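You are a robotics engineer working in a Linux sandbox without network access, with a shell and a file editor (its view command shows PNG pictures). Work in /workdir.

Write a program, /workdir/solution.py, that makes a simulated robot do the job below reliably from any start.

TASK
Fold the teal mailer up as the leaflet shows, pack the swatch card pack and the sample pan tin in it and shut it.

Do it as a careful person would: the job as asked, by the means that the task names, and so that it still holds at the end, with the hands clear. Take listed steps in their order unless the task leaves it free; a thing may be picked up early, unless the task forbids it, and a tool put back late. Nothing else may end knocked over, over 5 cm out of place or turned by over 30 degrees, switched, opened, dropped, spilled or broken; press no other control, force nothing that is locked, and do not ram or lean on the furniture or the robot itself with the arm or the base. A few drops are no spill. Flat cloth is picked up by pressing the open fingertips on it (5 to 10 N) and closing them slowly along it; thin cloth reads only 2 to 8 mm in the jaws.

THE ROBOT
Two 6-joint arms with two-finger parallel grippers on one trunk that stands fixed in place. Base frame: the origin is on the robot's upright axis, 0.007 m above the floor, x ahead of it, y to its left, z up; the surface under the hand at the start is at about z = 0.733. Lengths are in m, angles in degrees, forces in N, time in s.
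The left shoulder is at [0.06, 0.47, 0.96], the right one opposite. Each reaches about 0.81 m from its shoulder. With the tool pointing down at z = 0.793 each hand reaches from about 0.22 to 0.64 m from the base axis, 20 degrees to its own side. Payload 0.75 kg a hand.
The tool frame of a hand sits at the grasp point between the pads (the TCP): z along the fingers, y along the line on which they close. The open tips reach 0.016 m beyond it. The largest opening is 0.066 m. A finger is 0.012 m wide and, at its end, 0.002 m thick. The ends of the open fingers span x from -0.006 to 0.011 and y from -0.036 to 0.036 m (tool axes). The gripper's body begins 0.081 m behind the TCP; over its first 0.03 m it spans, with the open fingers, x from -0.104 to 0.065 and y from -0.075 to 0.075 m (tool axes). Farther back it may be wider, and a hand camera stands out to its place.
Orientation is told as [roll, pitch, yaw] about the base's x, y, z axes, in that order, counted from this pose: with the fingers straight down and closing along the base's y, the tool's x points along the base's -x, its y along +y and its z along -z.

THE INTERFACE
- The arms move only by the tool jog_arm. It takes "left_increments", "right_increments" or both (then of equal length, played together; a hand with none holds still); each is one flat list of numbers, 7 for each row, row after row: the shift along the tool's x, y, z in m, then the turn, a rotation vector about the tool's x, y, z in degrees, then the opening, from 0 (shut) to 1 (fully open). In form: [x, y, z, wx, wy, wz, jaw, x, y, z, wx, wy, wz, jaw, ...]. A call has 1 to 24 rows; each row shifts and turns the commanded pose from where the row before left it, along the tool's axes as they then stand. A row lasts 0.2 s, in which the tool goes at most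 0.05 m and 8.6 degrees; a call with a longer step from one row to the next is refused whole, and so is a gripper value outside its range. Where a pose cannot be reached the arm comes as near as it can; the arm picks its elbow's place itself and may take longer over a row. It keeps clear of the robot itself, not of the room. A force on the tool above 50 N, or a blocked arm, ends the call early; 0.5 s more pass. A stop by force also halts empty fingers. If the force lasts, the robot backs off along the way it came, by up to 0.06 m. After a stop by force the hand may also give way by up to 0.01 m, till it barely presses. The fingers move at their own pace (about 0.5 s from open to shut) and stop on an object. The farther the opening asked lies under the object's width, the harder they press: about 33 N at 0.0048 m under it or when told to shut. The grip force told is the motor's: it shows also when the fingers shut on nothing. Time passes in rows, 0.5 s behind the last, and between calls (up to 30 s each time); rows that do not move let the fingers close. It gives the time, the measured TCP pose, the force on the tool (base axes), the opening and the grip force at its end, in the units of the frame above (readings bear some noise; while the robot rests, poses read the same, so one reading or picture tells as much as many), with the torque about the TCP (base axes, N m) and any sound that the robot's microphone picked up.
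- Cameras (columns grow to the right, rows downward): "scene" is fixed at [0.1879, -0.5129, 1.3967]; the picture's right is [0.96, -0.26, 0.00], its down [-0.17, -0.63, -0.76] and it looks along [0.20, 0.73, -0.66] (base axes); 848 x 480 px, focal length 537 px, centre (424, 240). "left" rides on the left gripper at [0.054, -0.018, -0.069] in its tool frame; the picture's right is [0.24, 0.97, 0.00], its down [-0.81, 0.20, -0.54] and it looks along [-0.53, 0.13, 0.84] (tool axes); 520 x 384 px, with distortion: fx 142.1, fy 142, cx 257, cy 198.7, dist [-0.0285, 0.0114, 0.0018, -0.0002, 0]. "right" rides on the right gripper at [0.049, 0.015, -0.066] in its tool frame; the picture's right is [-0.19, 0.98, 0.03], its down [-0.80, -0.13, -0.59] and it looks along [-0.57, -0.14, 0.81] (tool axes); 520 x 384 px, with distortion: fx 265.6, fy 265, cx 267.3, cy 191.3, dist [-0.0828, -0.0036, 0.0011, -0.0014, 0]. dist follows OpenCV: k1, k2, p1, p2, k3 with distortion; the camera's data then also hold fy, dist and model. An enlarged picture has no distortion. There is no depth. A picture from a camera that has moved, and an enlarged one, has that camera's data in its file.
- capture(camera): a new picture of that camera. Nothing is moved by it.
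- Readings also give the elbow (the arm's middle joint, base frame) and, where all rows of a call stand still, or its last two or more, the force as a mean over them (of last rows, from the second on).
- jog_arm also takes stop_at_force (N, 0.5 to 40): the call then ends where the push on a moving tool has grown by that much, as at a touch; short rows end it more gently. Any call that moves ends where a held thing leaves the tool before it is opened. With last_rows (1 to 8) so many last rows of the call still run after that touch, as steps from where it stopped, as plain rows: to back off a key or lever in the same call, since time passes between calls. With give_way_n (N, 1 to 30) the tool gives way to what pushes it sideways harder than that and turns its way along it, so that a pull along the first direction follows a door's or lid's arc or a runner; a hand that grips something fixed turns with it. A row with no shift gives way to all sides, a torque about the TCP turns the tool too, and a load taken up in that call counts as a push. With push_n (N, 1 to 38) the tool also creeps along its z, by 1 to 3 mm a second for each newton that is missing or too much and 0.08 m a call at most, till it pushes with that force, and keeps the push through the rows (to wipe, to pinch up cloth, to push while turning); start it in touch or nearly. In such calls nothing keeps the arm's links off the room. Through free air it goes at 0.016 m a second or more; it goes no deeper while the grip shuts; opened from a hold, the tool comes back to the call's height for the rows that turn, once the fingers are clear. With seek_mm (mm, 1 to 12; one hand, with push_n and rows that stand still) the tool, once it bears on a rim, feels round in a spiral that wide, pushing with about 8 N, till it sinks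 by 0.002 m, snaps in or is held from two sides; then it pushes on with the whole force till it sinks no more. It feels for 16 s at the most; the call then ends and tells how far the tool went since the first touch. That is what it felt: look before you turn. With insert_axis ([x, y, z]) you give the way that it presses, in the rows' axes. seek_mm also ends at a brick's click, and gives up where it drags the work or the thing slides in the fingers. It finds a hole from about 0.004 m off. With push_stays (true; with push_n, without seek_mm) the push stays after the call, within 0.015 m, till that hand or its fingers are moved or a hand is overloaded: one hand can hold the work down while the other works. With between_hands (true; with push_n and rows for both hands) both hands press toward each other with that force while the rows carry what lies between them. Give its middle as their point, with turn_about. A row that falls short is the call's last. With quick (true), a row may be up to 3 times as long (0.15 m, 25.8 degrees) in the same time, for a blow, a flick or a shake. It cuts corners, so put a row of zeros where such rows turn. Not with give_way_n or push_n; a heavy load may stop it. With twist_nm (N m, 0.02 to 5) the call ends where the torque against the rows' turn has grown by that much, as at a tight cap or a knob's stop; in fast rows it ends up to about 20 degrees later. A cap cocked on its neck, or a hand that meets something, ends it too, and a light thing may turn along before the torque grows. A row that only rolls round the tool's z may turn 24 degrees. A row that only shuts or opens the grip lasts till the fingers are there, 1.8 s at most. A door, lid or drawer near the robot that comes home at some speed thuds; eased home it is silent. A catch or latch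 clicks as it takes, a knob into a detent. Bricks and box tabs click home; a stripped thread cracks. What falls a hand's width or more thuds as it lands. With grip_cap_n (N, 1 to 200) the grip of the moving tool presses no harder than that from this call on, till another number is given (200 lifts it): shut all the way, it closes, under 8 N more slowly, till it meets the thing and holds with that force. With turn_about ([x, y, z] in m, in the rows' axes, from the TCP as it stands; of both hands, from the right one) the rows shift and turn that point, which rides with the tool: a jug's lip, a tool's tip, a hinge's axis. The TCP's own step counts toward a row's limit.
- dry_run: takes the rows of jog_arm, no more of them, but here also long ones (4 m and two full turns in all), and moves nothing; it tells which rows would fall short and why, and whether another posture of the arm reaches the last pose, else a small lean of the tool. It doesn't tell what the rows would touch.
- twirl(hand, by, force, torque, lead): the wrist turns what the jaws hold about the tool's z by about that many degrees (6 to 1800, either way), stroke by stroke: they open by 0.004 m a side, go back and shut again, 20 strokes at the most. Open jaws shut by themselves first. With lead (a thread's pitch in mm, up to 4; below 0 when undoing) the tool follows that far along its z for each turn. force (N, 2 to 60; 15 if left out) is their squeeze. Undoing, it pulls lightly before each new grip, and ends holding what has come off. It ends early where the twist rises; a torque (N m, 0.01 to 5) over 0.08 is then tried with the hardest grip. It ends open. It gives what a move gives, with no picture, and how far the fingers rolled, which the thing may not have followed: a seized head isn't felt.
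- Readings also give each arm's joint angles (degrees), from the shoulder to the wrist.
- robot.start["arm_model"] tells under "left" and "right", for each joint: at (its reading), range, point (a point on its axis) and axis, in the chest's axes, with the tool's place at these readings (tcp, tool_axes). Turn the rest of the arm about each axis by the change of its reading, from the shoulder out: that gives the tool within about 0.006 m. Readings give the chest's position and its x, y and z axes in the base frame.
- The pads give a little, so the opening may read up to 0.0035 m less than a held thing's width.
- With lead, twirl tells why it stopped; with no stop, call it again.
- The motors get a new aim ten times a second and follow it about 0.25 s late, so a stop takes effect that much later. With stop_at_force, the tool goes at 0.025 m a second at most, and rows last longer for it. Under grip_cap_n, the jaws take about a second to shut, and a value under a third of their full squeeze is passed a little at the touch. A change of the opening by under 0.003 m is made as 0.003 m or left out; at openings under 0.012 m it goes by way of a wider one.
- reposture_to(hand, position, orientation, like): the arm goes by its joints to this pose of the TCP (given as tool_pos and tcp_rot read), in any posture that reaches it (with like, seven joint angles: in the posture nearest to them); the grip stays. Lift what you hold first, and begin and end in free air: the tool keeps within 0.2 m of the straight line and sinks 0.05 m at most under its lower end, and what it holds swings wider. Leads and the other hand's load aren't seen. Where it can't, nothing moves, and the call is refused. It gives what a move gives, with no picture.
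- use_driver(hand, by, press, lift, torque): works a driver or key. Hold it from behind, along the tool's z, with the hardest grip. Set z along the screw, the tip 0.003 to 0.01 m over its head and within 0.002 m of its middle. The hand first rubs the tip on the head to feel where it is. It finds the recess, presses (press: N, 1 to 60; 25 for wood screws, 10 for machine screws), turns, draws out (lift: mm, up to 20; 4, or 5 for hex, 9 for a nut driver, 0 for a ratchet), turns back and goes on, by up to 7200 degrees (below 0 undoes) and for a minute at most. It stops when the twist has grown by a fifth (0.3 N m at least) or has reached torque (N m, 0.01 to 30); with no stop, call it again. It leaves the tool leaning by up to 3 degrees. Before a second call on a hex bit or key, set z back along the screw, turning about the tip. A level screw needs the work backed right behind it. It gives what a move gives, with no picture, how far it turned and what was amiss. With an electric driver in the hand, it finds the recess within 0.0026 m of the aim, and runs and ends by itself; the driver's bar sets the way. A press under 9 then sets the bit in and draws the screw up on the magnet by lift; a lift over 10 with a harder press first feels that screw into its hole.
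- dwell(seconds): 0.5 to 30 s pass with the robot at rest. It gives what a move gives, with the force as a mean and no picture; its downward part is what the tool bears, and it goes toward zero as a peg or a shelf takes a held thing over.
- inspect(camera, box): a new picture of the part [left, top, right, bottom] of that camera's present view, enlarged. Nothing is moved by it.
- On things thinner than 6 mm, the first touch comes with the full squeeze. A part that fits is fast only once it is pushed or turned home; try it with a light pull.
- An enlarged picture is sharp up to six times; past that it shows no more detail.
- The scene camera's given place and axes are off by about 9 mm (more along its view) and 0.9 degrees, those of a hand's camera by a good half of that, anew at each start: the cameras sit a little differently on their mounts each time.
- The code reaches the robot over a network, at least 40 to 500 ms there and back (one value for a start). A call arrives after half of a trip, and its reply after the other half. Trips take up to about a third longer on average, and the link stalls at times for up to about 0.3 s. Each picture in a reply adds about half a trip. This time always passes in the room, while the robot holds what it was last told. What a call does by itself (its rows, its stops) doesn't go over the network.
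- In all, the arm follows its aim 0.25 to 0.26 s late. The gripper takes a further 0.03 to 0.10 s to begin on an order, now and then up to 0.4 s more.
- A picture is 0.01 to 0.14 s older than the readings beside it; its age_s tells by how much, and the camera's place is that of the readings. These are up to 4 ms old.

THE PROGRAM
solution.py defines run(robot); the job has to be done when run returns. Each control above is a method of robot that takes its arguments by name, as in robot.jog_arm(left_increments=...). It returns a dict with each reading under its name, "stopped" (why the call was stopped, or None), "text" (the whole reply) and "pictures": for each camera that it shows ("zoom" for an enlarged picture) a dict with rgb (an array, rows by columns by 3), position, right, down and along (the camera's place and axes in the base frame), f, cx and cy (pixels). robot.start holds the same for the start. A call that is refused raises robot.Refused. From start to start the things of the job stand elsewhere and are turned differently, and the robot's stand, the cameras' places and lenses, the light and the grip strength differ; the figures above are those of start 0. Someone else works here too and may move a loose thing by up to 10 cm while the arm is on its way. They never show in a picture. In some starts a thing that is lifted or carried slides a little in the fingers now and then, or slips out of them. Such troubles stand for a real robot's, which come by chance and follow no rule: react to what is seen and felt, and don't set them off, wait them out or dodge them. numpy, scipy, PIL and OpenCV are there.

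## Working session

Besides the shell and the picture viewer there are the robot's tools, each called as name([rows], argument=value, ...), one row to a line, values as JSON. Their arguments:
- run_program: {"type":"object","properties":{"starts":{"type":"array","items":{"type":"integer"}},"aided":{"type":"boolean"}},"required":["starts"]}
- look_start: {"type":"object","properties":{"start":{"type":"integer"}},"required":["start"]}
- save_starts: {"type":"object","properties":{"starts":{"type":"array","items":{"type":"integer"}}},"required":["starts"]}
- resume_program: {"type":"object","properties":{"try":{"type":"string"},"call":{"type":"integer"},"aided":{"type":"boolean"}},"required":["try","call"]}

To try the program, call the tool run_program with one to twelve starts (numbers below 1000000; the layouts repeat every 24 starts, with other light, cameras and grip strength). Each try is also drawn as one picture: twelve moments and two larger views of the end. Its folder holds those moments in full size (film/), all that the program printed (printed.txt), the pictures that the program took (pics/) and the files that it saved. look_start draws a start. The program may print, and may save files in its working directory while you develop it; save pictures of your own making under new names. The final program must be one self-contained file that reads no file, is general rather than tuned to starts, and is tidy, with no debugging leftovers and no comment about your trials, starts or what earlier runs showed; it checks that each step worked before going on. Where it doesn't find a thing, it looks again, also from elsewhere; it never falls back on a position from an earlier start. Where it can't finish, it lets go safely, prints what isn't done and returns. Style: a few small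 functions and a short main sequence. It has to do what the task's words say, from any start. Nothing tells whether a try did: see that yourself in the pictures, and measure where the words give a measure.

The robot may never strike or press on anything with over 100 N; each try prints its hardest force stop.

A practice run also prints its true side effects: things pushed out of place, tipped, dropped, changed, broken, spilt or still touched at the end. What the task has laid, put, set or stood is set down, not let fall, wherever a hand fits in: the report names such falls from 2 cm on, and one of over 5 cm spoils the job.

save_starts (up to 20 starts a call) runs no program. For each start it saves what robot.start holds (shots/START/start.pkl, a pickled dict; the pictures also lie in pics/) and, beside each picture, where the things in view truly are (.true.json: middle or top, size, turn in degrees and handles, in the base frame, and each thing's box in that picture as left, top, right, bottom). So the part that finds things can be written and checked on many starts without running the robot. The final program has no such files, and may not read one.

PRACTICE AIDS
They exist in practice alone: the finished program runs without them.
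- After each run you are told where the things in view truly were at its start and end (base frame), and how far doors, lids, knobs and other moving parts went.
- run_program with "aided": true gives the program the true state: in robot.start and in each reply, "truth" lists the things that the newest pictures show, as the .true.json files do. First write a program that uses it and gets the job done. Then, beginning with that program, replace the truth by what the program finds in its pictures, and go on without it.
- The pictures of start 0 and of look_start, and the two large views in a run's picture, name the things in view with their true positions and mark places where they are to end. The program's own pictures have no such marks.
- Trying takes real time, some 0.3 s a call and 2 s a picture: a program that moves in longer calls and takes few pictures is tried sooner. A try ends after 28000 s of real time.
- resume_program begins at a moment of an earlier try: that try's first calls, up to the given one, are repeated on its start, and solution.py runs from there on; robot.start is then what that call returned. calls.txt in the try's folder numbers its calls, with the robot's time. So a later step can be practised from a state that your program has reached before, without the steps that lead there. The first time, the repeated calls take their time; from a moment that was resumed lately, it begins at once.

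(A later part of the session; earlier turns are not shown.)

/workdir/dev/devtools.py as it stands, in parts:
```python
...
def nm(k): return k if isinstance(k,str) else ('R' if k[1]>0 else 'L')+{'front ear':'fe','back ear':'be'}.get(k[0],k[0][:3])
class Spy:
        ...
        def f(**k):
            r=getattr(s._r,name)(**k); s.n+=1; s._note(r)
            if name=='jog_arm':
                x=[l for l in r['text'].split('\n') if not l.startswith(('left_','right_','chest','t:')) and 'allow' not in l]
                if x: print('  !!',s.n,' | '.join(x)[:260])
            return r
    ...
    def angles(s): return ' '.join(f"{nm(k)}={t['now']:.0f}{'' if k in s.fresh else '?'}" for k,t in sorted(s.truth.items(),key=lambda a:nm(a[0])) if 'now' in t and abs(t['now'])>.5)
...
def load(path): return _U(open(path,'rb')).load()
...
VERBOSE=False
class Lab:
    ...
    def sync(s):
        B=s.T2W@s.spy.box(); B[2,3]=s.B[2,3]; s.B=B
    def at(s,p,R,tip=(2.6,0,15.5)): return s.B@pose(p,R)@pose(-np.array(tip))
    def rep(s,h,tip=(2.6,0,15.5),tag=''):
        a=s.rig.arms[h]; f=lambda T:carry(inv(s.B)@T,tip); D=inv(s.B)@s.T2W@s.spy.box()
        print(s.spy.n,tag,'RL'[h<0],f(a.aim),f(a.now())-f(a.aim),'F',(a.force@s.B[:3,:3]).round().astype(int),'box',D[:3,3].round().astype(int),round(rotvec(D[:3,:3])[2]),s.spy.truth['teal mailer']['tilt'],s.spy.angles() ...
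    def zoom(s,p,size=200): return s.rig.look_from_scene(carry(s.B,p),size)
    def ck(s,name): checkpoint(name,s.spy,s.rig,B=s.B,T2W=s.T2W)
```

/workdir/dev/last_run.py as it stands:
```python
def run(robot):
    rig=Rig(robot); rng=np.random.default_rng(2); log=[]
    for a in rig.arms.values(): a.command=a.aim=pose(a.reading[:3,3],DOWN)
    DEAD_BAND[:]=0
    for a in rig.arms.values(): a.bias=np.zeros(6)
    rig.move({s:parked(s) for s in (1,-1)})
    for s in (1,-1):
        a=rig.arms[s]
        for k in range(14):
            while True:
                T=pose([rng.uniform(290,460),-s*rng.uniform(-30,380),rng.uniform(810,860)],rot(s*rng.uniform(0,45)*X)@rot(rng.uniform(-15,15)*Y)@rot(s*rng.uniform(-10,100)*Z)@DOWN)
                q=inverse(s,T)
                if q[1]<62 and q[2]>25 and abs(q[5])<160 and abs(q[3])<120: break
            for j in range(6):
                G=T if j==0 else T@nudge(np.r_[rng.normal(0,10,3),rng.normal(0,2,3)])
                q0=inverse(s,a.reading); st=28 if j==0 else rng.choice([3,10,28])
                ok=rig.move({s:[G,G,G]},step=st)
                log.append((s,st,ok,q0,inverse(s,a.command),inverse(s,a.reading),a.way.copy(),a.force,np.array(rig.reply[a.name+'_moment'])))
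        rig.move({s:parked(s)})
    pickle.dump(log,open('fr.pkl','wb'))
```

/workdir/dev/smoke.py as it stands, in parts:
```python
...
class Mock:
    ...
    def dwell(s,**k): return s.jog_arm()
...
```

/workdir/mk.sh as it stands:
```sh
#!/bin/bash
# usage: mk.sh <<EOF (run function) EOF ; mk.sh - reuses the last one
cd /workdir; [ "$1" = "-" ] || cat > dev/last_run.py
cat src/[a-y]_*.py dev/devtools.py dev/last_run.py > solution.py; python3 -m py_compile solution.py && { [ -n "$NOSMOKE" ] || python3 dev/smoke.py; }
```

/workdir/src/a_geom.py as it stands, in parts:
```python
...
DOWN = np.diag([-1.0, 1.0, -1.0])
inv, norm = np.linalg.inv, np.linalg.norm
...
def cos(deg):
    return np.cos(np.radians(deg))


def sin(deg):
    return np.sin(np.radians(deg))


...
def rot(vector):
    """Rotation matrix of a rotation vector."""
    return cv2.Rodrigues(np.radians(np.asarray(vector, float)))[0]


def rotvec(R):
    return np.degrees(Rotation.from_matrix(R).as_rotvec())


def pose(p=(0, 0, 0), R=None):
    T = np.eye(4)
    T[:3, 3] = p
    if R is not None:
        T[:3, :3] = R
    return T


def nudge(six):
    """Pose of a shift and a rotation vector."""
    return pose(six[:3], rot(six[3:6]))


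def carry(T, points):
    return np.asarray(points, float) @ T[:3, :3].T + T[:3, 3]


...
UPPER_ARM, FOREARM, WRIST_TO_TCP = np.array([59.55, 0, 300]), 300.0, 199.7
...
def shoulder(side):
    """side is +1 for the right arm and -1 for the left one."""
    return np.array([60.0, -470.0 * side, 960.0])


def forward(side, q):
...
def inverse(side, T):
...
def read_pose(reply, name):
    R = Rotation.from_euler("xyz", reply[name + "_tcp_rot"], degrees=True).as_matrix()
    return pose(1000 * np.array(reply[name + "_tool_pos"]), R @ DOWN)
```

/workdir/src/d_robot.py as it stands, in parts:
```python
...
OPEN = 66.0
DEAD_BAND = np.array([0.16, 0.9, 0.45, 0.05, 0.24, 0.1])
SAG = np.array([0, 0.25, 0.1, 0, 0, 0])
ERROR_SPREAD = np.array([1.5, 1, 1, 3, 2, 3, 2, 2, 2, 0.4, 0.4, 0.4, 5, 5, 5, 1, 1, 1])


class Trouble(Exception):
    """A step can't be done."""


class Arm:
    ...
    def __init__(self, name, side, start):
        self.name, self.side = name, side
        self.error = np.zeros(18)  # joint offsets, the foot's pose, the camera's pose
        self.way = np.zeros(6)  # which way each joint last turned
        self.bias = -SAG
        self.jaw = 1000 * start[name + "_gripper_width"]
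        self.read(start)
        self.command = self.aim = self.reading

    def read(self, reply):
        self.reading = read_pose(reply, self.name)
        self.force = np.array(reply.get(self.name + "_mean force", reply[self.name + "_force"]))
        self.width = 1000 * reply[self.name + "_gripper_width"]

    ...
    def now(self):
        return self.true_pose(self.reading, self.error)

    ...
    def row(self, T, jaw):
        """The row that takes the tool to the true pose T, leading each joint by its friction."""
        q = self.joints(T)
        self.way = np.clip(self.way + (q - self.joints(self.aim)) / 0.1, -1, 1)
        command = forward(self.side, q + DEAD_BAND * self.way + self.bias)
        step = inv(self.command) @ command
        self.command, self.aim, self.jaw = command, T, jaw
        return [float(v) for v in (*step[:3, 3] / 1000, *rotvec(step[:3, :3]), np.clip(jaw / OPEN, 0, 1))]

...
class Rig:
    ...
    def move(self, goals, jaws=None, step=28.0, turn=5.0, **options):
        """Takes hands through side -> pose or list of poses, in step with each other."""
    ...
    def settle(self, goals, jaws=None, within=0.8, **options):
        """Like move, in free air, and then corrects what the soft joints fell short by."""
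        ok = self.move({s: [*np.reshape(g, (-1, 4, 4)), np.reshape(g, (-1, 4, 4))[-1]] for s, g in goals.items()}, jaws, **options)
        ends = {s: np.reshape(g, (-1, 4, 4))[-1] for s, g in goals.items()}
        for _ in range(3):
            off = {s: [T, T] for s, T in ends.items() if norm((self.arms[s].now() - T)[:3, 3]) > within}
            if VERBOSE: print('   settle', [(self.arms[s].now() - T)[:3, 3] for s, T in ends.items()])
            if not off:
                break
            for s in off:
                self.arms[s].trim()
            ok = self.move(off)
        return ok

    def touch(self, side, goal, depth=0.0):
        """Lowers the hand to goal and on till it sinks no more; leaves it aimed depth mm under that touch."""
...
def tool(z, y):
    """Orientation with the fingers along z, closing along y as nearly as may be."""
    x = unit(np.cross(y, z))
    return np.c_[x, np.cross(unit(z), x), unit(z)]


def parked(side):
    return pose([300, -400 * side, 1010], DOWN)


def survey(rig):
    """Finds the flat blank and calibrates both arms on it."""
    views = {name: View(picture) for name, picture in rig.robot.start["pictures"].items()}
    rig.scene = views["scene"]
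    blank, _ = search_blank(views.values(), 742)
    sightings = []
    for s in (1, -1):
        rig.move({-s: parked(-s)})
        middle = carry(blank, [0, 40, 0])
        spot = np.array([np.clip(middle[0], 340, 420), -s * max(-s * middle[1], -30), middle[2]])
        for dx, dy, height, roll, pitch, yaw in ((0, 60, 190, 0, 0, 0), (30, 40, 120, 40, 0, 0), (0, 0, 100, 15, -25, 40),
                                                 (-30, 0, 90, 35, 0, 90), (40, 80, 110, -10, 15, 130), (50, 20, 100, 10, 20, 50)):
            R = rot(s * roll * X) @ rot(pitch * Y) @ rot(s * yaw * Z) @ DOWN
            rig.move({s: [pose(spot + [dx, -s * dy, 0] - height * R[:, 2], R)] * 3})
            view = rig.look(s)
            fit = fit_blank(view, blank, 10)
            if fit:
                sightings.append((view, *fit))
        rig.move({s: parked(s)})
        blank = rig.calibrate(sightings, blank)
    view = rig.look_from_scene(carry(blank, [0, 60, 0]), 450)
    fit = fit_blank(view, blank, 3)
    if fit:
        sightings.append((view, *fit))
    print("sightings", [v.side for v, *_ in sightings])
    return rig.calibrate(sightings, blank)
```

```bash
cd /workdir && cat > dev/t6.py <<'E'
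import pickle
exec(open('src/a_geom.py').read())
np.set_printoptions(precision=2,suppress=True,linewidth=200)
def chain(side,q):
    R0=rot(side*q[0]*Z); R=R0@rot(q[1]*Y); sh=shoulder(side); el=sh+R@UPPER_ARM
    R=R@rot((q[2]-90)*Y); wr=el+R[:,0]*FOREARM; R3=R@rot(side*q[3]*X); T=forward(side,q)
    return [(sh,side*Z),(sh,R0[:,1]),(el,R0[:,1]),(wr,side*R[:,0]),(wr,R3[:,1]),(wr,side*T[:3,2])],T,el,wr
for run in('020_start23','020_start4'):
  log=pickle.load(open(f'runs/{run}/fr.pkl','rb'))
  for s in(1,-1):
    D=[l for l in log if l[0]==s]; print(run,s,'cut',[i for i,l in enumerate(D) if not l[2]])
    tau=[]
    for l in D:
        ax,T,_,_=chain(s,l[5]); tau.append([(np.cross((T[:3,3]-p)/1000,l[7])+l[8])@a for p,a in ax])
    tau=np.array(tau); C=[forward(s,l[4]) for l in D]; q=np.array([l[5] for l in D]); c=pose([350,-200*s,850])
    def res(v): return np.array([inverse(s,c@nudge(v[:6])@inv(c)@T) for T in C])-q-tau*v[6:12]-v[12:18]
    r=least_squares(lambda v:res(v).ravel(),np.zeros(18),loss='soft_l1',f_scale=.2); print(r.x[:6],r.x[6:12],r.x[12:],'rms',res(r.x).std(0))
    if s==1 and '23' in run: print(res(r.x)[::6]); print(tau[:8])
E
python3 dev/t6.py
```

```text
020_start23 1 cut []
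[ 13.5  -12.37   8.4    0.28  -0.27  -2.84] [-0.08 -0.4  -0.18 -0.11  0.1   0.64] [-2.78 -0.94 -0.3  -0.    0.17 -0.  ] rms [0.23 0.89 0.25 0.32 0.32 0.41]
[[ 0.07  1.14  0.06  0.   -0.2  -0.11]
 [-0.41  0.15  0.68  0.32  0.04 -0.28]
 [ 0.36  0.89  0.07 -0.15 -0.03  0.46]
 [-0.03  1.09 -0.12 -0.25 -0.42  0.58]
 [ 0.58 -0.94 -0.31 -0.73 -0.07  1.04]
 [ 0.16  0.81 -0.3   0.66 -0.34 -0.88]
 [-0.25 -1.2   0.12  0.07  0.17 -0.39]
 [-0.39 -1.07  0.12 -0.17  0.04 -0.04]
 [-0.12  0.5   0.02 -0.01  0.45  0.02]
 [ 0.28  0.58 -0.11 -0.49 -0.34  0.65]
 [-0.2   0.72 -0.13 -0.15  0.17 -0.37]
 [ 0.17  0.86  0.19  0.08  0.03 -0.48]
 [ 0.12  0.69 -0.3   0.14 -0.18  0.48]
 [ 0.01 -1.67 -0.35 -0.1   0.5   0.35]]
[[ 0.23  0.82  2.77 -0.11  1.53 -0.03]
 [ 0.23  0.65  2.77 -0.12  1.57 -0.02]
 [-0.25 -0.53 -2.28  0.05 -1.27 -0.  ]
 [ 0.01  1.03  2.47 -0.11  1.3   0.  ]
 [-0.16  0.25 -2.62  0.02 -2.16  0.02]
 [-0.22 -0.1  -2.61  0.04 -1.58 -0.02]
 [-0.16 -0.85 -1.25  0.31 -0.4  -0.02]
 [ 0.97  0.31  2.2  -0.36  0.95  0.04]]
020_start23 -1 cut []
[-7.33 -9.79  7.89 -0.31  0.01 -1.79] [-0.1   0.18 -0.23 -0.08  0.13  0.4 ] [ 1.6  -1.03 -0.42  0.43  0.25 -0.12] rms [0.16 1.07 0.72 0.33 0.43 0.37]
020_start4 1 cut []
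[ 2.17  0.84 11.73  0.33 -0.65 -0.32] [-0.03 -0.33 -0.18 -0.37  0.07  1.24] [-0.21 -1.27 -0.36  0.14  0.21 -0.02] rms [0.22 0.93 0.3  0.29 0.33 0.39]
020_start4 -1 cut []
[ 3.45  2.61  7.74 -0.04 -0.01  0.38] [-0.03  0.39 -0.21 -0.07  0.1   0.06] [-0.64 -0.92 -0.46  0.21  0.19 -0.16] rms [0.2  1.12 1.12 0.31 0.62 0.38]
```

```bash
cd /workdir && cat > dev/t6.py <<'E'
import pickle
exec(open('src/a_geom.py').read())
np.set_printoptions(precision=2,suppress=True,linewidth=200)
for run in('020_start23','020_start4'):
  log=pickle.load(open(f'runs/{run}/fr.pkl','rb'))
  for s in(1,-1):
    D=[l for l in log if l[0]==s and l[5][1]<58 and all(abs((l[5]-l[3])[j])>.3 and np.sign((l[5]-l[3])[j])==l[6][j] for j in(0,1,2,4))]
    C=[forward(s,l[4]) for l in D]; q=np.array([l[5] for l in D]); w=np.array([l[6] for l in D])
    reach=np.array([norm((carry(T,[0,0,-130])-shoulder(s))[:2]) for T in C])/100-4.3
    def res(v):
        e=w*v[3:9]+np.outer(reach*w[:,1],[0,v[9],0,0,0,0])+np.outer(reach,[0,v[10],0,0,0,0])+[0,v[11],v[12],0,v[13],0]
        out=[]
        for T,a in zip(C,q+e):
            P=forward(s,a); out.append(np.r_[P[:3,3]-T[:3,3]-v[:3],2*rotvec(P[:3,:3]@T[:3,:3].T)])
        return np.array(out)
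    r=least_squares(lambda v:res(v).ravel(),np.zeros(14),loss='soft_l1',f_scale=1); print(len(D),r.x[:3],r.x[3:9],r.x[9:],'rms',res(r.x).std(0))
E
python3 dev/t6.py
```

```text
22 [1.04 2.24 3.95] [0.18 1.07 0.39 0.15 0.28 0.13] [ 0.11 -0.34 -0.65 -0.55 -0.06] rms [0.52 0.79 0.64 0.35 0.33 0.31]
20 [-0.67  0.01  7.21] [0.18 0.99 0.45 0.07 0.18 0.08] [ 0.16 -0.29 -1.33 -0.17  0.15] rms [0.79 0.54 0.51 0.27 0.31 0.28]
22 [0.93 1.36 5.55] [0.14 1.09 0.4  0.14 0.14 0.11] [ 0.13 -0.39 -0.74 -0.61  0.13] rms [0.83 1.   0.83 0.35 0.38 0.33]
17 [-0.04  0.39  7.77] [0.19 0.99 0.52 0.09 0.26 0.12] [ 0.17 -0.3  -1.15 -0.26  0.02] rms [0.7  0.87 0.89 0.24 0.25 0.3 ]
```

```bash
cd /workdir && cat > dev/t6.py <<'E'
import pickle
exec(open('src/a_geom.py').read())
np.set_printoptions(precision=2,suppress=True,linewidth=200)
S=[]
for run in('020_start23','020_start4'):
  log=pickle.load(open(f'runs/{run}/fr.pkl','rb'))
  for s in(1,-1):
    D=[l for l in log if l[0]==s and l[5][1]<62 and all(abs((l[5]-l[3])[j])>.2 and np.sign((l[5]-l[3])[j])==l[6][j] for j in(1,2))]
    C=[forward(s,l[4]) for l in D]; q=np.array([l[5] for l in D]); w=np.array([l[6] for l in D]); S.append((s,C,q,w))
    st=pickle.load(open(f'shots/{run[9:]}/start.pkl','rb')); T=read_pose(st,'right' if s>0 else 'left'); print(T[:3,3],inverse(s,T),inverse(s,pose(T[:3,3],DOWN))-inverse(s,T))
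def lev(s,q):
    T=forward(s,q); c=carry(T,[0,0,-130]); h=np.array([cos(s*q[0]),sin(s*q[0]),0]); r=(c-shoulder(s))@h
    return r/100,(r-(rot(q[1]*Y)@UPPER_ARM)[0])/100
def res(v):
    out=[]
    for k,(s,C,Q,W) in enumerate(S):
        for T,q,w in zip(C,Q,W):
            r1,r2=lev(s,q); r1-=4.3; r2-=2.6
            e=w*(v[:6]+[0,v[6]*r1,v[7]*r2,0,0,0])+[0,v[8]+v[9]*r1,v[10]+v[11]*r2,0,v[12],0]
            P=forward(s,q+e); out.append(np.r_[P[:3,3]-T[:3,3]-v[13+3*k:16+3*k],3*rotvec(P[:3,:3]@T[:3,:3].T)])
    return np.array(out)
r=least_squares(lambda v:res(v).ravel(),np.zeros(25),loss='soft_l1',f_scale=1); print(r.x[:6],r.x[6:13],r.x[13:].reshape(-1,3),'rms',res(r.x).std(0),len(res(r.x)))
E
python3 dev/t6.py
```

```text
[ 336.2 -108.6  979.8] [52.57 20.34 77.53  0.09 82.83 52.56] [ 0.04 -0.49  0.76 -0.09 -0.96  0.06]
[ 316.8  158.8 1061.2] [50.5   9.21 78.06 -0.06 93.59 50.39] [-0.03 -0.61  0.82  0.06 -1.07  0.08]
[ 383.2 -167.1  983.5] [43.19 17.9  80.53 -0.1  82.34 43.2 ] [-0.04 -0.53  0.8   0.1  -1.04 -0.05]
[ 335.1  115.5 1020.8] [52.23 18.58 72.36 -0.09 90.   52.23] [-0.04 -0.7   1.04  0.09 -1.28 -0.04]
[0.15 1.04 0.43 0.11 0.24 0.12] [ 0.14  0.   -0.98 -0.29 -0.42 -0.14  0.06] [[ 0.52  2.08  6.09]
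 [ 0.12 -0.65  5.42]
 [ 0.33  0.78  6.63]
 [ 0.18 -0.11  7.21]] rms [0.91 0.95 1.11 0.54 0.53 0.53] 168
```

```bash
cd /workdir && python3 - <<'E'
s=open('src/d_robot.py').read()
s=s.replace('''DEAD_BAND = np.array([0.16, 0.9, 0.45, 0.05, 0.24, 0.1])
SAG = np.array([0, 0.25, 0.1, 0, 0, 0])
''','')
s=s.replace('''class Trouble(''','''def lead(q, way):
    """How far the soft joints must be commanded beyond q against their weight and friction."""
    fore = FOREARM * sin(q[1] + q[2]) + 70 * sin(q[1] + q[2] + q[4])
    reach = fore + UPPER_ARM[0] * cos(q[1]) + UPPER_ARM[2] * sin(q[1])
    friction = np.array([0.15, 0.44 + 0.0014 * reach, 0.43, 0.11, 0.24, 0.12])
    return friction * way - [0, 0.0029 * reach - 0.27, 0.0016 * fore, 0, 0, 0]


class Trouble(''')
s=s.replace('''        self.bias = -SAG
''','''        self.bias = np.zeros(6)
''')
s=s.replace('''        self.command = self.aim = self.reading
''','''        self.aim = self.reading
        self.command = pose(self.reading[:3, 3] + 6.3 * Z, DOWN)  # the arm has sagged from its first command
''')
s=s.replace('''        command = forward(self.side, q + DEAD_BAND * self.way + self.bias)
''','''        self.bias = self.bias * np.exp(-norm((T - self.aim)[:3, 3]) / 60)
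        command = forward(self.side, q + lead(q, self.way) + self.bias)
''')
s=s.replace("            if VERBOSE: print('   settle', [(self.arms[s].now() - T)[:3, 3] for s, T in ends.items()])\n","")
s=s.replace('''    print("sightings", [v.side for v, *_ in sightings])\n''','')
open('src/d_robot.py','w').write(s)
E
./mk.sh <<'E'
def run(robot):
    L=Lab(robot,'018_start23/placed'); rig=L.rig; at=L.at
    for a in rig.arms.values(): a.bias[:]=0
    rig.move({s:parked(s) for s in(1,-1)})
    for s in (1,-1):
        a=rig.arms[s]; e=[]
        for d in ([30,0,30],[0,30,-30],[-30,0,30],[0,-30,-30]):
            rig.move({s:[pose(d)@a.aim]*3}); e.append((a.now()-a.aim)[:3,3])
        print(np.array(e).T); a.command=pose(np.mean(e,0))@a.command
    L.ck('placed')
    RL=tool([.9,-.1,-1],-X); tip=(2.6,33,16)
    rig.move({-1:at([-45,-25,80],RL)},{-1:0}); rig.settle({-1:at([-45,-25,10],RL)})
    rig.touch(-1,at([-45,-25,3],RL),6); L.rep(-1); a=rig.arms[1]
    for tilt in (5,20,35):
      RR=tool([0,sin(tilt),-cos(tilt)],-Y)
      for press,dz in ((3,0),(6,0),(6,-2),(10,0)):
        L.sync()
        rig.move({1:at([55,-113,30],RR,tip)},{1:66}); rig.settle({1:at([55,-111,7],RR,tip)})
        z=carry(inv(L.B)@rig.touch(1,at([55,-111,0],RR,tip),0),tip)[2]
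        out=f'{tilt} {press} {dz} z{z:.1f}'
        for h in (dz,4,8,13):
            rig.move({1:at([55,-109.3+press,z+h],RR,tip)},step=2)
            p=carry(inv(L.B)@a.now(),tip); f=a.force@L.B[:3,:3]
            out+=f" | {p[1]+109.3:.1f} {p[2]-z:.1f} F{f[1]:.0f},{f[2]:.0f} a{L.spy.truth['front']['now']:.0f}"
        print(out); rig.move({1:at([55,-116,15],RR,tip)},step=5)
E
```

```text
smoke ok 148 []
```

resume_program(try="018_start23", call=47, aided=true)

```text
start 23: the program ran to its end; ended at 327 s after 180 calls; force stops 0; side effects: post box is still touched; picture: runs/021_start23/film.png
truly, at the start (base frame, m): teal mailer middle [0.37, 0.098, 0.749], turned -97.0 degrees; swatch card pack middle [0.332, -0.267, 0.756], turned 110.0 degrees; teal mailer inside top [0.374, 0.097, 0.751], turned -97.0 degrees; sample pan tin middle [0.589, 0.262, 0.758], turned -125.0 degrees; teal mailer right inner wall middle [0.349, -0.077, 0.749], turned to -0.0 degrees (shut 90.0, open 0.0); teal mailer right wall top middle [0.353, -0.046, 0.749], turned to -0.0 degrees (shut 90.0, open 0.0); teal mailer right outer wall middle [0.357, -0.014, 0.749], turned to -0.0 degrees (shut 90.0, open 0.0); teal mailer right front ear middle [0.279, 0.005, 0.749], turned to -0.0 degrees (shut 90.0, open 0.0); teal mailer right back ear middle [0.436, -0.013, 0.749], turned to 0.0 degrees (shut 90.0, open 0.0); teal mailer right lid wing middle [0.518, -0.013, 0.749], turned to 0.0 degrees (shut 90.0, open 0.0); teal mailer left front ear middle [0.303, 0.209, 0.749], turned to -0.0 degrees (shut 90.0, open 0.0); teal mailer front wall middle [0.29, 0.107, 0.749], turned to -0.0 degrees (shut 90.0, open 0.0); teal mailer back wall middle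 [0.45, 0.088, 0.749], turned to -0.0 degrees (shut 90.0, open 0.0); teal mailer left outer wall middle [0.383, 0.21, 0.749], turned to -0.0 degrees (shut 90.0, open 0.0); teal mailer left wall top middle [0.387, 0.242, 0.749], turned to -0.0 degrees (shut 90.0, open 0.0); teal mailer left inner wall middle [0.391, 0.273, 0.749], turned to -0.0 degrees (shut 90.0, open 0.0)
truly, at the end (base frame, m): teal mailer middle [0.402, 0.027, 0.749], turned -92.0 degrees; swatch card pack middle [0.332, -0.267, 0.756], turned 110.0 degrees; teal mailer inside top [0.406, 0.027, 0.751], turned -92.0 degrees; sample pan tin middle [0.589, 0.262, 0.758], turned -125.0 degrees; teal mailer left outer wall middle [0.406, 0.14, 0.749], turned to -0.0 degrees (shut 90.0, open 0.0); teal mailer right front ear middle [0.319, -0.072, 0.75], turned to 0.0 degrees (shut 90.0, open 0.0); teal mailer front wall middle [0.322, 0.031, 0.749], turned to 0.0 degrees (shut 90.0, open 0.0); teal mailer left front ear middle [0.327, 0.133, 0.75], turned to 0.0 degrees (shut 90.0, open 0.0); teal mailer left wall top middle [0.407, 0.172, 0.75], turned to 0.1 degrees (shut 90.0, open 0.0); teal mailer left back ear middle [0.485, 0.127, 0.75], turned to 0.1 degrees (shut 90.0, open 0.0); teal mailer back wall middle [0.482, 0.024, 0.749], turned to -0.0 degrees (shut 90.0, open 0.0); teal mailer right outer wall middle [0.397, -0.085, 0.749], turned to -0.0 degrees (shut 90.0, open 0.0); teal mailer left inner wall middle [0.409, 0.204, 0.75], turned to -0.0 degrees (shut 90.0, open 0.0); teal mailer right wall top middle [0.396, -0.117, 0.75], turned to 0.1 degrees (shut 90.0, open 0.0); teal mailer right inner wall middle [0.395, -0.149, 0.75], turned to -0.0 degrees (shut 90.0, open 0.0);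 teal mailer left lid wing middle [0.565, 0.114, 0.75], turned to 0.0 degrees (shut 90.0, open 0.0)
truly, parts that move: teal mailer right inner wall turns from 90 (shut) to 0 (open) degrees: -0 at the start, -0 to -0 on the way, -0 at the end; teal mailer right wall top turns from 90 (shut) to 0 (open) degrees: -0 at the start, -0 to 0.1 on the way, 0.1 at the end; teal mailer right outer wall turns from 90 (shut) to 0 (open) degrees: -0 at the start, -0 to -0 on the way, -0 at the end; teal mailer right front ear turns from 90 (shut) to 0 (open) degrees: -0 at the start, -0 to -0 on the way, 0 at the end; teal mailer right back ear turns from 90 (shut) to 0 (open) degrees: 0 at the start, 0 to 0 on the way, 0 at the end; teal mailer right lid wing turns from 90 (shut) to 0 (open) degrees: 0 at the start, 0 to 0 on the way, 0 at the end; teal mailer left front ear turns from 90 (shut) to 0 (open) degrees: -0 at the start, -0 to -0 on the way, 0 at the end; teal mailer front wall turns from 90 (shut) to 0 (open) degrees: -0 at the start, -0 to 6.5 on the way, 0 at the end
[[-1.7 -0.5 -1.2 -1.6]
 [-0.6  0.1 -0.5 -0.5]
 [ 2.3  1.9  2.2  2. ]]
[[-0.1 -0.5 -0.5  0.3]
 [ 0.2 -0.6  0.6  0.9]
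 [ 5.3  6.5  5.7  5.6]]
CHECKPOINT placed call 57 t 104.9
65  L [-45.  -25.   -1.2] [1.  0.9 5.9] F [-12 -13  14] box [1 1 0] 0 0 
5 3 0 z0.1 | -0.5 1.5 F-7,2 a0 | -0.4 2.3 F-2,-5 a0 | 1.7 7.2 F0,-6 a0 | 2.1 12.9 F0,-5 a0
5 6 0 z0.4 | 0.3 0.1 F-11,4 a0 | 2.1 1.1 F0,-5 a1 | 2.9 3.4 F-0,-6 a3 | 3.2 8.1 F-0,-6 a6
5 6 -2 z3.2 | 7.8 0.8 F-6,2 a0 | 8.1 5.1 F0,-5 a0 | 8.5 9.7 F0,-5 a0 | 8.2 13.3 F-1,-5 a0
5 10 0 z0.2 | 8.8 3.0 F-6,2 a0 | 11.2 5.0 F1,-4 a0 | 11.1 9.0 F1,-5 a0 | 11.5 14.4 F1,-4 a0
20 3 0 z0.7 | -0.4 0.8 F-7,3 a-0 | -0.5 1.8 F-3,-5 a1 | 2.2 6.4 F-0,-4 a1 | 3.2 12.7 F0,-4 a1
20 6 0 z3.3 | 5.6 2.4 F-4,1 a0 | 6.5 4.1 F-0,-4 a0 | 6.7 8.1 F-0,-6 a0 | 7.0 13.0 F-0,-5 a0
20 6 -2 z3.0 | 0.5 0.7 F-8,5 a-0 | 5.4 4.0 F-0,-4 a0 | 5.8 8.1 F-1,-6 a0 | 6.4 13.9 F0,-5 a0
20 10 0 z1.0 | 9.5 3.3 F-4,3 a0 | 10.4 5.5 F1,-6 a0 | 10.8 8.9 F-1,-5 a0 | 10.8 13.6 F-1,-5 a0
35 3 0 z3.5 | 4.7 3.4 F-2,3 a0 | 4.6 4.5 F-0,-4 a0 | 4.8 8.0 F-0,-6 a0 | 5.3 14.6 F2,-5 a0
35 6 0 z3.7 | 7.5 2.6 F-3,2 a0 | 7.4 5.4 F2,-5 a0 | 7.8 10.0 F2,-4 a0 | 8.2 14.8 F2,-4 a0
35 6 -2 z3.8 | 6.8 1.2 F-3,3 a0 | 7.3 5.3 F1,-5 a0 | 7.3 8.2 F0,-5 a0 | 7.7 15.1 F3,-5 a0
35 10 0 z3.8 | 11.2 3.6 F-2,3 a0 | 11.0 4.2 F-1,-6 a0 | 11.1 7.6 F0,-5 a0 | 11.7 14.8 F1,-6 a0
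```

```bash
cd /workdir
./mk.sh <<'E'
def run(robot):
    L=Lab(robot,'021_start23/placed'); rig=L.rig; at=L.at; a=rig.arms[1]
    tip=(2.6,0,16)
    for lean,cap,depth,t0 in ((20,6,3,3),(20,10,4,3),(20,4,2,3),(20,6,3,4),(20,6,3,2),(5,6,3,3),(5,10,5,3)):
        L.sync()
        R=rot(t0*X)@tool([-sin(lean),0,-cos(lean)],Y)
        rig.move({1:at([55,-80.5,40],R,tip)},{1:66}); rig.settle({1:at([55,-80.5,10],R,tip)})
        z=carry(inv(L.B)@rig.touch(1,at([55,-80.5,2],R,tip),depth),tip)[2]
        rig.move({1:[a.aim]*8},{1:0},grip_cap_n=cap)
        out=f'{lean} {cap} {depth} {t0} z{z:.1f} w{a.width:.1f}'; A=a.aim; P=L.B@pose([0,-49,3-depth])
        for h in (5,10,15):
            rig.move({1:P@pose(R=rot(-h*X))@inv(P)@A},turn=2)
            f=a.force@L.B[:3,:3]
            out+=f" | w{a.width:.1f} F{f[1]:.0f},{f[2]:.0f} a{L.spy.truth['front']['now']:.0f}"
        print(out); rig.move({1:[a.aim]*4},{1:66}); rig.move({1:pose(30*Z)@a.aim})
E
```

```text
smoke ok 84 []
```

resume_program(try="021_start23", call=57, aided=true)

```text
start 23: the program ran to its end; ended at 282 s after 98 calls; force stops 0; side effects: none; picture: runs/022_start23/film.png
truly, at the start (base frame, m): teal mailer middle [0.37, 0.098, 0.749], turned -97.0 degrees; swatch card pack middle [0.332, -0.267, 0.756], turned 110.0 degrees; teal mailer inside top [0.374, 0.097, 0.751], turned -97.0 degrees; sample pan tin middle [0.589, 0.262, 0.758], turned -125.0 degrees; teal mailer right inner wall middle [0.349, -0.077, 0.749], turned to -0.0 degrees (shut 90.0, open 0.0); teal mailer right wall top middle [0.353, -0.046, 0.749], turned to -0.0 degrees (shut 90.0, open 0.0); teal mailer right outer wall middle [0.357, -0.014, 0.749], turned to -0.0 degrees (shut 90.0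, open 0.0); teal mailer right front ear middle [0.279, 0.005, 0.749], turned to -0.0 degrees (shut 90.0, open 0.0); teal mailer right back ear middle [0.436, -0.013, 0.749], turned to 0.0 degrees (shut 90.0, open 0.0); teal mailer right lid wing middle [0.518, -0.013, 0.749], turned to 0.0 degrees (shut 90.0, open 0.0); teal mailer left front ear middle [0.303, 0.209, 0.749], turned to -0.0 degrees (shut 90.0, open 0.0); teal mailer front wall middle [0.29, 0.107, 0.749], turned to -0.0 degrees (shut 90.0, open 0.0); teal mailer back wall middle [0.45, 0.088, 0.749], turned to -0.0 degrees (shut 90.0, open 0.0); teal mailer left outer wall middle [0.383, 0.21, 0.749], turned to -0.0 degrees (shut 90.0, open 0.0); teal mailer left wall top middle [0.387, 0.242, 0.749], turned to -0.0 degrees (shut 90.0, open 0.0); teal mailer left inner wall middle [0.391, 0.273, 0.749], turned to -0.0 degrees (shut 90.0, open 0.0)
truly, at the end (base frame, m): teal mailer middle [0.53, 0.045, 0.75], turned -72.0 degrees; swatch card pack middle [0.332, -0.267, 0.756], turned 110.0 degrees; teal mailer inside top [0.534, 0.046, 0.751], turned -72.0 degrees; sample pan tin middle [0.589, 0.262, 0.758], turned -125.0 degrees; teal mailer right front ear middle [0.487, -0.077, 0.75], turned to 1.3 degrees (shut 90.0, open 0.0); teal mailer front wall middle [0.454, 0.02, 0.75], turned to 0.0 degrees (shut 90.0, open 0.0); teal mailer right outer wall middle [0.565, -0.062, 0.75], turned to 0.0 degrees (shut 90.0, open 0.0); teal mailer right wall top middle [0.575, -0.093, 0.75], turned to 0.0 degrees (shut 90.0, open 0.0); teal mailer right inner wall middle [0.584, -0.123, 0.75], turned to 0.0 degrees (shut 90.0, open 0.0); teal mailer left front ear middle [0.424, 0.118, 0.75], turned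 to 0.2 degrees (shut 90.0, open 0.0); teal mailer right back ear middle [0.637, -0.028, 0.75], turned to 0.2 degrees (shut 90.0, open 0.0); teal mailer back wall middle [0.607, 0.07, 0.749], turned to 0.0 degrees (shut 90.0, open 0.0); teal mailer left outer wall middle [0.496, 0.152, 0.75], turned to 0.0 degrees (shut 90.0, open 0.0); teal mailer left wall top middle [0.486, 0.183, 0.75], turned to 0.0 degrees (shut 90.0, open 0.0); teal mailer left back ear middle [0.574, 0.167, 0.75], turned to 0.1 degrees (shut 90.0, open 0.0); teal mailer left inner wall middle [0.477, 0.213, 0.75], turned to -0.0 degrees (shut 90.0, open 0.0)
truly, parts that move: teal mailer right inner wall turns from 90 (shut) to 0 (open) degrees: -0 at the start, -0 to -0 on the way, 0 at the end; teal mailer right wall top turns from 90 (shut) to 0 (open) degrees: -0 at the start, -0 to 0.1 on the way, 0 at the end; teal mailer right outer wall turns from 90 (shut) to 0 (open) degrees: -0 at the start, -0 to -0 on the way, 0 at the end; teal mailer right front ear turns from 90 (shut) to 0 (open) degrees: -0 at the start, -0 to 1.3 on the way, 1.3 at the end; teal mailer right back ear turns from 90 (shut) to 0 (open) degrees: 0 at the start, 0 to 0.2 on the way, 0.2 at the end; teal mailer right lid wing turns from 90 (shut) to 0 (open) degrees: 0 at the start, 0 to 0 on the way, 0 at the end; teal mailer left front ear turns from 90 (shut) to 0 (open) degrees: -0 at the start, -0 to 0.2 on the way, 0.2 at the end; teal mailer front wall turns from 90 (shut) to 0 (open) degrees: -0 at the start, -0.1 to 13.8 on the way, 0 at the end
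20 6 3 3 z4.4 w0.0 | w0.0 F-5,3 a-0 | w0.0 F-5,3 a-0 | w0.0 F-5,3 a-0
20 10 4 3 z4.3 w35.9 | w34.8 F-9,5 a5 | w34.3 F-10,6 a9 | w34.3 F-11,6 a14
20 4 2 3 z4.2 w0.0 | w0.0 F-7,2 a-0 | w0.0 F-7,2 a-0 | w0.0 F-8,2 a-0
20 6 3 4 z4.7 w0.0 | w0.0 F-8,3 a-0 | w0.0 F-8,3 a-0 | w0.0 F-8,2 a-0
20 6 3 2 z3.9 w20.0 | w11.7 F-9,2 a1 | w0.0 F-10,2 a1 | w0.0 F-8,2 a1
5 6 3 3 z2.9 w0.0 | w0.0 F-13,1 a-0 | w0.0 F-15,1 a-0 | w0.0 F-15,3 a-0
5 10 5 3 z2.9 w56.2 | w46.8 F-10,4 a5 | w39.0 F4,8 a9 | w21.8 F1,2 a0
```

```bash
cd /workdir && ./mk.sh <<'E'
def run(robot):
    L=Lab(robot,'021_start23/placed'); rig=L.rig; at=L.at; a=rig.arms[1]
    RL=tool([.7,0,-1],-X); tip=(2.6,-33,16)
    for name,xe,y,hold,tilt,dz in ((('inner',1),203,28,[40,28],58,1),(('front ear',1),127,-75,[40,-70],58,3),(('back ear',1),127,75,[30,70],50,1),(('wing',1),120.5,170,[0,130],58,0)):
        L.sync()
        RR=tool([-sin(tilt),0,-cos(tilt)],-X)
        rig.move({-1:at([*hold,50],RL),1:at([xe+4,y,60],RR,tip)},{-1:0,1:66}); rig.settle({-1:at([*hold,10],RL),1:at([xe+4,y,8],RR,tip)})
        rig.touch(-1,at([*hold,3],RL),7)
        z=carry(inv(L.B)@rig.touch(1,at([xe+4,y,0],RR,tip),dz),tip)[2]
        out=f'{nm(name)} {tilt} {dz} z{z:.1f}'
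        for d,h in ((0,-dz),(3,-dz),(6,-dz),(9,-dz),(12,-dz),(12,5),(12,12)):
            ok=rig.move({1:at([xe-d,y,z+h],RR,tip)},step=2)
            p=carry(inv(L.B)@a.now(),tip); f=a.force@L.B[:3,:3]
            out+=f" | {xe-p[0]:.1f} {p[2]-z:.1f} F{f[0]:.0f},{f[2]:.0f} a{L.spy.truth[name]['now']:.0f}"
            if not ok: break
        print(out); L.rep(1); L.zoom([xe,y,10],150); rig.move({1:at([xe+15,y,15],RR,tip)},step=5)
        rig.move({s:pose(50*Z)@rig.arms[s].aim for s in(1,-1)})
E
```

```text
smoke ok 64 []
```

resume_program(try="021_start23", call=57, aided=true)

```text
start 23: the program ran to its end; ended at 220 s after 88 calls; force stops 0; side effects: none; picture: runs/023_start23/film.png
truly, at the start (base frame, m): teal mailer middle [0.37, 0.098, 0.749], turned -97.0 degrees; swatch card pack middle [0.332, -0.267, 0.756], turned 110.0 degrees; teal mailer inside top [0.374, 0.097, 0.751], turned -97.0 degrees; sample pan tin middle [0.589, 0.262, 0.758], turned -125.0 degrees; teal mailer right inner wall middle [0.349, -0.077, 0.749], turned to -0.0 degrees (shut 90.0, open 0.0); teal mailer right wall top middle [0.353, -0.046, 0.749], turned to -0.0 degrees (shut 90.0, open 0.0); teal mailer right outer wall middle [0.357, -0.014, 0.749], turned to -0.0 degrees (shut 90.0, open 0.0); teal mailer right front ear middle [0.279, 0.005, 0.749], turned to -0.0 degrees (shut 90.0, open 0.0); teal mailer right back ear middle [0.436, -0.013, 0.749], turned to 0.0 degrees (shut 90.0, open 0.0); teal mailer right lid wing middle [0.518, -0.013, 0.749], turned to 0.0 degrees (shut 90.0, open 0.0); teal mailer left front ear middle [0.303, 0.209, 0.749], turned to -0.0 degrees (shut 90.0, open 0.0); teal mailer front wall middle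 [0.29, 0.107, 0.749], turned to -0.0 degrees (shut 90.0, open 0.0); teal mailer back wall middle [0.45, 0.088, 0.749], turned to -0.0 degrees (shut 90.0, open 0.0); teal mailer left outer wall middle [0.383, 0.21, 0.749], turned to -0.0 degrees (shut 90.0, open 0.0); teal mailer left wall top middle [0.387, 0.242, 0.749], turned to -0.0 degrees (shut 90.0, open 0.0); teal mailer left inner wall middle [0.391, 0.273, 0.749], turned to -0.0 degrees (shut 90.0, open 0.0)
truly, at the end (base frame, m): teal mailer middle [0.406, 0.03, 0.75], turned -92.0 degrees; swatch card pack middle [0.332, -0.267, 0.756], turned 110.0 degrees; teal mailer inside top [0.41, 0.03, 0.751], turned -92.0 degrees; sample pan tin middle [0.589, 0.262, 0.758], turned -125.0 degrees; teal mailer lid middle [0.566, 0.025, 0.75], turned to 0.0 degrees (shut 90.0, open 0.0); teal mailer back wall middle [0.487, 0.027, 0.75], turned to -0.0 degrees (shut 90.0, open 0.0); teal mailer left lid wing middle [0.569, 0.118, 0.75], turned to 0.0 degrees (shut 90.0, open 0.0); teal mailer right lid wing middle [0.563, -0.068, 0.75], turned to 0.0 degrees (shut 90.0, open 0.0); teal mailer left back ear middle [0.489, 0.13, 0.75], turned to 0.1 degrees (shut 90.0, open 0.0); teal mailer tuck flap middle [0.641, 0.022, 0.75], turned to 0.0 degrees (shut 90.0, open 0.0); teal mailer right back ear middle [0.482, -0.075, 0.75], turned to 0.0 degrees (shut 90.0, open 0.0); teal mailer left outer wall middle [0.41, 0.142, 0.75], turned to 0.0 degrees (shut 90.0, open 0.0); teal mailer right outer wall middle [0.402, -0.082, 0.75], turned to 0.2 degrees (shut 90.0, open 0.0); teal mailer left wall top middle [0.411, 0.175, 0.75], turned to 0.1 degrees (shut 90.0, open 0.0); teal mailer right wall top middle [0.401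, -0.115, 0.75], turned to 1.0 degrees (shut 90.0, open 0.0); teal mailer right inner wall middle [0.4, -0.146, 0.751], turned to 1.1 degrees (shut 90.0, open 0.0)
truly, parts that move: teal mailer right inner wall turns from 90 (shut) to 0 (open) degrees: -0 at the start, -0 to 1.7 on the way, 1.1 at the end; teal mailer right wall top turns from 90 (shut) to 0 (open) degrees: -0 at the start, -0 to 1.6 on the way, 1 at the end; teal mailer right outer wall turns from 90 (shut) to 0 (open) degrees: -0 at the start, -0 to 0.6 on the way, 0.2 at the end; teal mailer right front ear turns from 90 (shut) to 0 (open) degrees: -0 at the start, -0 to 5 on the way, 0 at the end; teal mailer right back ear turns from 90 (shut) to 0 (open) degrees: 0 at the start, 0 to 0 on the way, 0 at the end; teal mailer right lid wing turns from 90 (shut) to 0 (open) degrees: 0 at the start, 0 to 8.7 on the way, 0 at the end; teal mailer left front ear turns from 90 (shut) to 0 (open) degrees: -0 at the start, -0 to -0 on the way, 0 at the end; teal mailer front wall turns from 90 (shut) to 0 (open) degrees: -0 at the start, -0 to 0.1 on the way, 0 at the end
Rinn 58 1 z2.2 | -1.2 1.2 F4,3 a0 | -1.0 1.1 F15,11 a-0 | -0.5 0.5 F16,10 a0 | 1.0 0.4 F14,8 a0 | 2.5 0.4 F16,10 a0 | 2.6 0.5 F8,-6 a0 | 3.0 5.4 F8,-6 a2
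76  R [173.9  28.   42.4] [ 8.7  5.2 -6.7] F [ 8  5 -6] box [-3  2  0] -1 0 Rinn=2 Rtop=1
Rfe 58 3 z2.0 | -3.3 -0.2 F21,17 a0 | -3.4 -0.2 F27,20 a0 | -0.9 0.1 F24,15 a0 | 0.7 -0.1 F30,19 a0 | 2.7 -0.0 F29,19 a0 | 2.9 0.3 F8,-5 a0 | 3.1 4.3 F5,-7 a4
99  R [ 97.9 -75.   42.2] [ 8.4  4.  -8.1] F [ 5  5 -7] box [-3  3  1] 0 0 Rfe=4 Rinn=1 Rtop=1
Rbe 50 1 z2.2 | 0.4 3.0 F5,4 a0 | 3.2 3.2 F5,4 a0 | 6.5 3.1 F6,4 a-0 | 10.2 3.2 F5,3 a0 | 13.3 3.5 F6,3 a0 | 12.7 6.1 F-4,-6 a0 | 13.4 13.2 F-5,-6 a0
121  R [94.2 75.  39.8] [-1.3 -1.   1.3] F [-5  7 -6] box [2 2 1] 0 0 Rinn=1 Rtop=1
Rwin 58 0 z2.4 | 0.2 2.6 F5,4 a0 | 1.1 2.0 F9,6 a-0 | 1.8 2.6 F10,6 a-0 | 2.8 2.2 F12,6 a0 | 2.9 2.1 F12,7 a-0 | 2.8 2.2 F0,-6 a0 | 3.6 9.9 F-0,-7 a9
142  R [ 91.4 170.   42.7] [ 8.4  7.  -2.1] F [ 0 14 -7] box [4 4 1] 2 0 Rinn=1 Rtop=1 Rwin=9
```

```bash
cd /workdir && ./mk.sh <<'E'
def run(robot):
    L=Lab(robot,'021_start23/placed'); rig=L.rig; at=L.at; a=rig.arms[1]
    RL=tool([.7,0,-1],-X); tip=(2.6,-33,16)
    play=rig.play; log=open('log.txt','w')
    def p2(paths,**o):
        ok=play(paths,**o)
        if 1 in paths:
            q=inverse(1,a.reading); k=[1,2,4]; f=lambda v:' '.join(f'{x:5.2f}' for x in v[k])
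            print(L.spy.n,carry(inv(L.B)@a.aim,tip)[::2],carry(inv(L.B)@a.now(),tip)[::2],'q',f(q),'c-q',f(inverse(1,a.command)-q),'w',a.way[k],'b',f(a.bias),'F',(a.force@L.B[:3,:3])[::2].round(),L.spy.angles(),file=log)
        return ok
    rig.play=p2
    name,xe,y,hold,tilt,dz=('back ear',1),127,75,[30,70],50,3
    RR=tool([-sin(tilt),0,-cos(tilt)],-X)
    rig.move({-1:at([*hold,50],RL),1:at([xe+4,y,60],RR,tip)},{-1:0,1:66}); rig.settle({-1:at([*hold,10],RL),1:at([xe+3,y,8],RR,tip)})
    rig.touch(-1,at([*hold,3],RL),8)
    z=carry(inv(L.B)@rig.touch(1,at([xe+3,y,0],RR,tip),dz),tip)[2]
    for d,h in ((0,-dz),(4,-dz),(8,-dz),(8,0),(8,3)): rig.move({1:at([xe-d,y,z+h],RR,tip)},step=2)
    def arc(a,r): return [80+r*cos(a),y,1.5+r*sin(a)]
    for an,r in ((15,39),(30,39),(45,39),(60,39),(50,65),(15,65),(15,42)): rig.move({1:at(arc(an,r),RR,tip)},step=3)
    R2=tool([-sin(30),0,-cos(30)],-X); tip=(2.6,0,16)
    rig.move({1:at(arc(15,70),R2,(2.6,33,16))@pose([0,0,-40])}); rig.move({1:[at(arc(15,70),R2)]*4},{1:0})
    for an,r in ((15,40),(45,38),(70,38),(30,38),(60,38),(90,38),(50,38),(90,38),(110,40),(70,38),(110,40),(130,42),(110,42),(80,38),(40,38)): rig.move({1:at(arc(an,r),R2)},step=4)
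    L.spy.dwell(seconds=30); L.rep(1); rig.play=play; del rig.play; log.close()
E
```

```text
smoke ok 37 []
```

resume_program(try="021_start23", call=57, aided=true)

```text
start 23: the program ran to its end; ended at 207 s after 41 calls; force stops 0; side effects: post box back is still touched; picture: runs/024_start23/film.png
truly, at the start (base frame, m): teal mailer middle [0.37, 0.098, 0.749], turned -97.0 degrees; swatch card pack middle [0.332, -0.267, 0.756], turned 110.0 degrees; teal mailer inside top [0.374, 0.097, 0.751], turned -97.0 degrees; sample pan tin middle [0.589, 0.262, 0.758], turned -125.0 degrees; teal mailer right inner wall middle [0.349, -0.077, 0.749], turned to -0.0 degrees (shut 90.0, open 0.0); teal mailer right wall top middle [0.353, -0.046, 0.749], turned to -0.0 degrees (shut 90.0, open 0.0); teal mailer right outer wall middle [0.357, -0.014, 0.749], turned to -0.0 degrees (shut 90.0, open 0.0); teal mailer right front ear middle [0.279, 0.005, 0.749], turned to -0.0 degrees (shut 90.0, open 0.0); teal mailer right back ear middle [0.436, -0.013, 0.749], turned to 0.0 degrees (shut 90.0, open 0.0); teal mailer right lid wing middle [0.518, -0.013, 0.749], turned to 0.0 degrees (shut 90.0, open 0.0); teal mailer left front ear middle [0.303, 0.209, 0.749], turned to -0.0 degrees (shut 90.0, open 0.0); teal mailer front wall middle [0.29, 0.107, 0.749], turned to -0.0 degrees (shut 90.0, open 0.0); teal mailer back wall middle [0.45, 0.088, 0.749], turned to -0.0 degrees (shut 90.0, open 0.0); teal mailer left outer wall middle [0.383, 0.21, 0.749], turned to -0.0 degrees (shut 90.0, open 0.0); teal mailer left wall top middle [0.387, 0.242, 0.749], turned to -0.0 degrees (shut 90.0, open 0.0); teal mailer left inner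 wall middle [0.391, 0.273, 0.749], turned to -0.0 degrees (shut 90.0, open 0.0)
truly, at the end (base frame, m): teal mailer middle [0.398, 0.028, 0.75], turned -93.0 degrees; swatch card pack middle [0.332, -0.267, 0.756], turned 110.0 degrees; teal mailer inside top [0.402, 0.028, 0.751], turned -93.0 degrees; sample pan tin middle [0.589, 0.262, 0.758], turned -125.0 degrees; teal mailer back wall middle [0.478, 0.023, 0.749], turned to -0.0 degrees (shut 90.0, open 0.0); teal mailer right back ear middle [0.471, -0.079, 0.75], turned to 0.1 degrees (shut 90.0, open 0.0); teal mailer right outer wall middle [0.391, -0.084, 0.749], turned to -0.0 degrees (shut 90.0, open 0.0); teal mailer lid middle [0.557, 0.019, 0.749], turned to 0.0 degrees (shut 90.0, open 0.0); teal mailer right lid wing middle [0.552, -0.074, 0.75], turned to 0.0 degrees (shut 90.0, open 0.0); teal mailer right wall top middle [0.39, -0.117, 0.75], turned to 0.1 degrees (shut 90.0, open 0.0); teal mailer right inner wall middle [0.388, -0.148, 0.75], turned to 0.0 degrees (shut 90.0, open 0.0); teal mailer left back ear middle [0.483, 0.126, 0.75], turned to 0.1 degrees (shut 90.0, open 0.0); teal mailer left lid wing middle [0.563, 0.112, 0.75], turned to 0.0 degrees (shut 90.0, open 0.0); teal mailer left outer wall middle [0.404, 0.14, 0.749], turned to -0.0 degrees (shut 90.0, open 0.0); teal mailer front wall middle [0.318, 0.033, 0.75], turned to 0.0 degrees (shut 90.0, open 0.0); teal mailer tuck flap middle [0.632, 0.015, 0.75], turned to -0.0 degrees (shut 90.0, open 0.0)
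truly, parts that move: teal mailer right inner wall turns from 90 (shut) to 0 (open) degrees: -0 at the start, -0 to -0 on the way, 0 at the end; teal mailer right wall top turns from 90 (shut) to 0 (open) degrees: -0 at the start, -0 to 0.1 on the way, 0.1 at the end; teal mailer right outer wall turns from 90 (shut) to 0 (open) degrees: -0 at the start, -0 to -0 on the way, -0 at the end; teal mailer right front ear turns from 90 (shut) to 0 (open) degrees: -0 at the start, -0 to -0 on the way, 0 at the end; teal mailer right back ear turns from 90 (shut) to 0 (open) degrees: 0 at the start, 0 to 6.4 on the way, 0.1 at the end; teal mailer right lid wing turns from 90 (shut) to 0 (open) degrees: 0 at the start, 0 to 0 on the way, 0 at the end; teal mailer left front ear turns from 90 (shut) to 0 (open) degrees: -0 at the start, -0 to -0 on the way, 0 at the end; teal mailer front wall turns from 90 (shut) to 0 (open) degrees: -0 at the start, -0 to 0.1 on the way, 0 at the end
98  R [109.1  75.   25.9] [-2.6  1.8  0.7] F [-7  9 -4] box [1 1 1] 0 0
```

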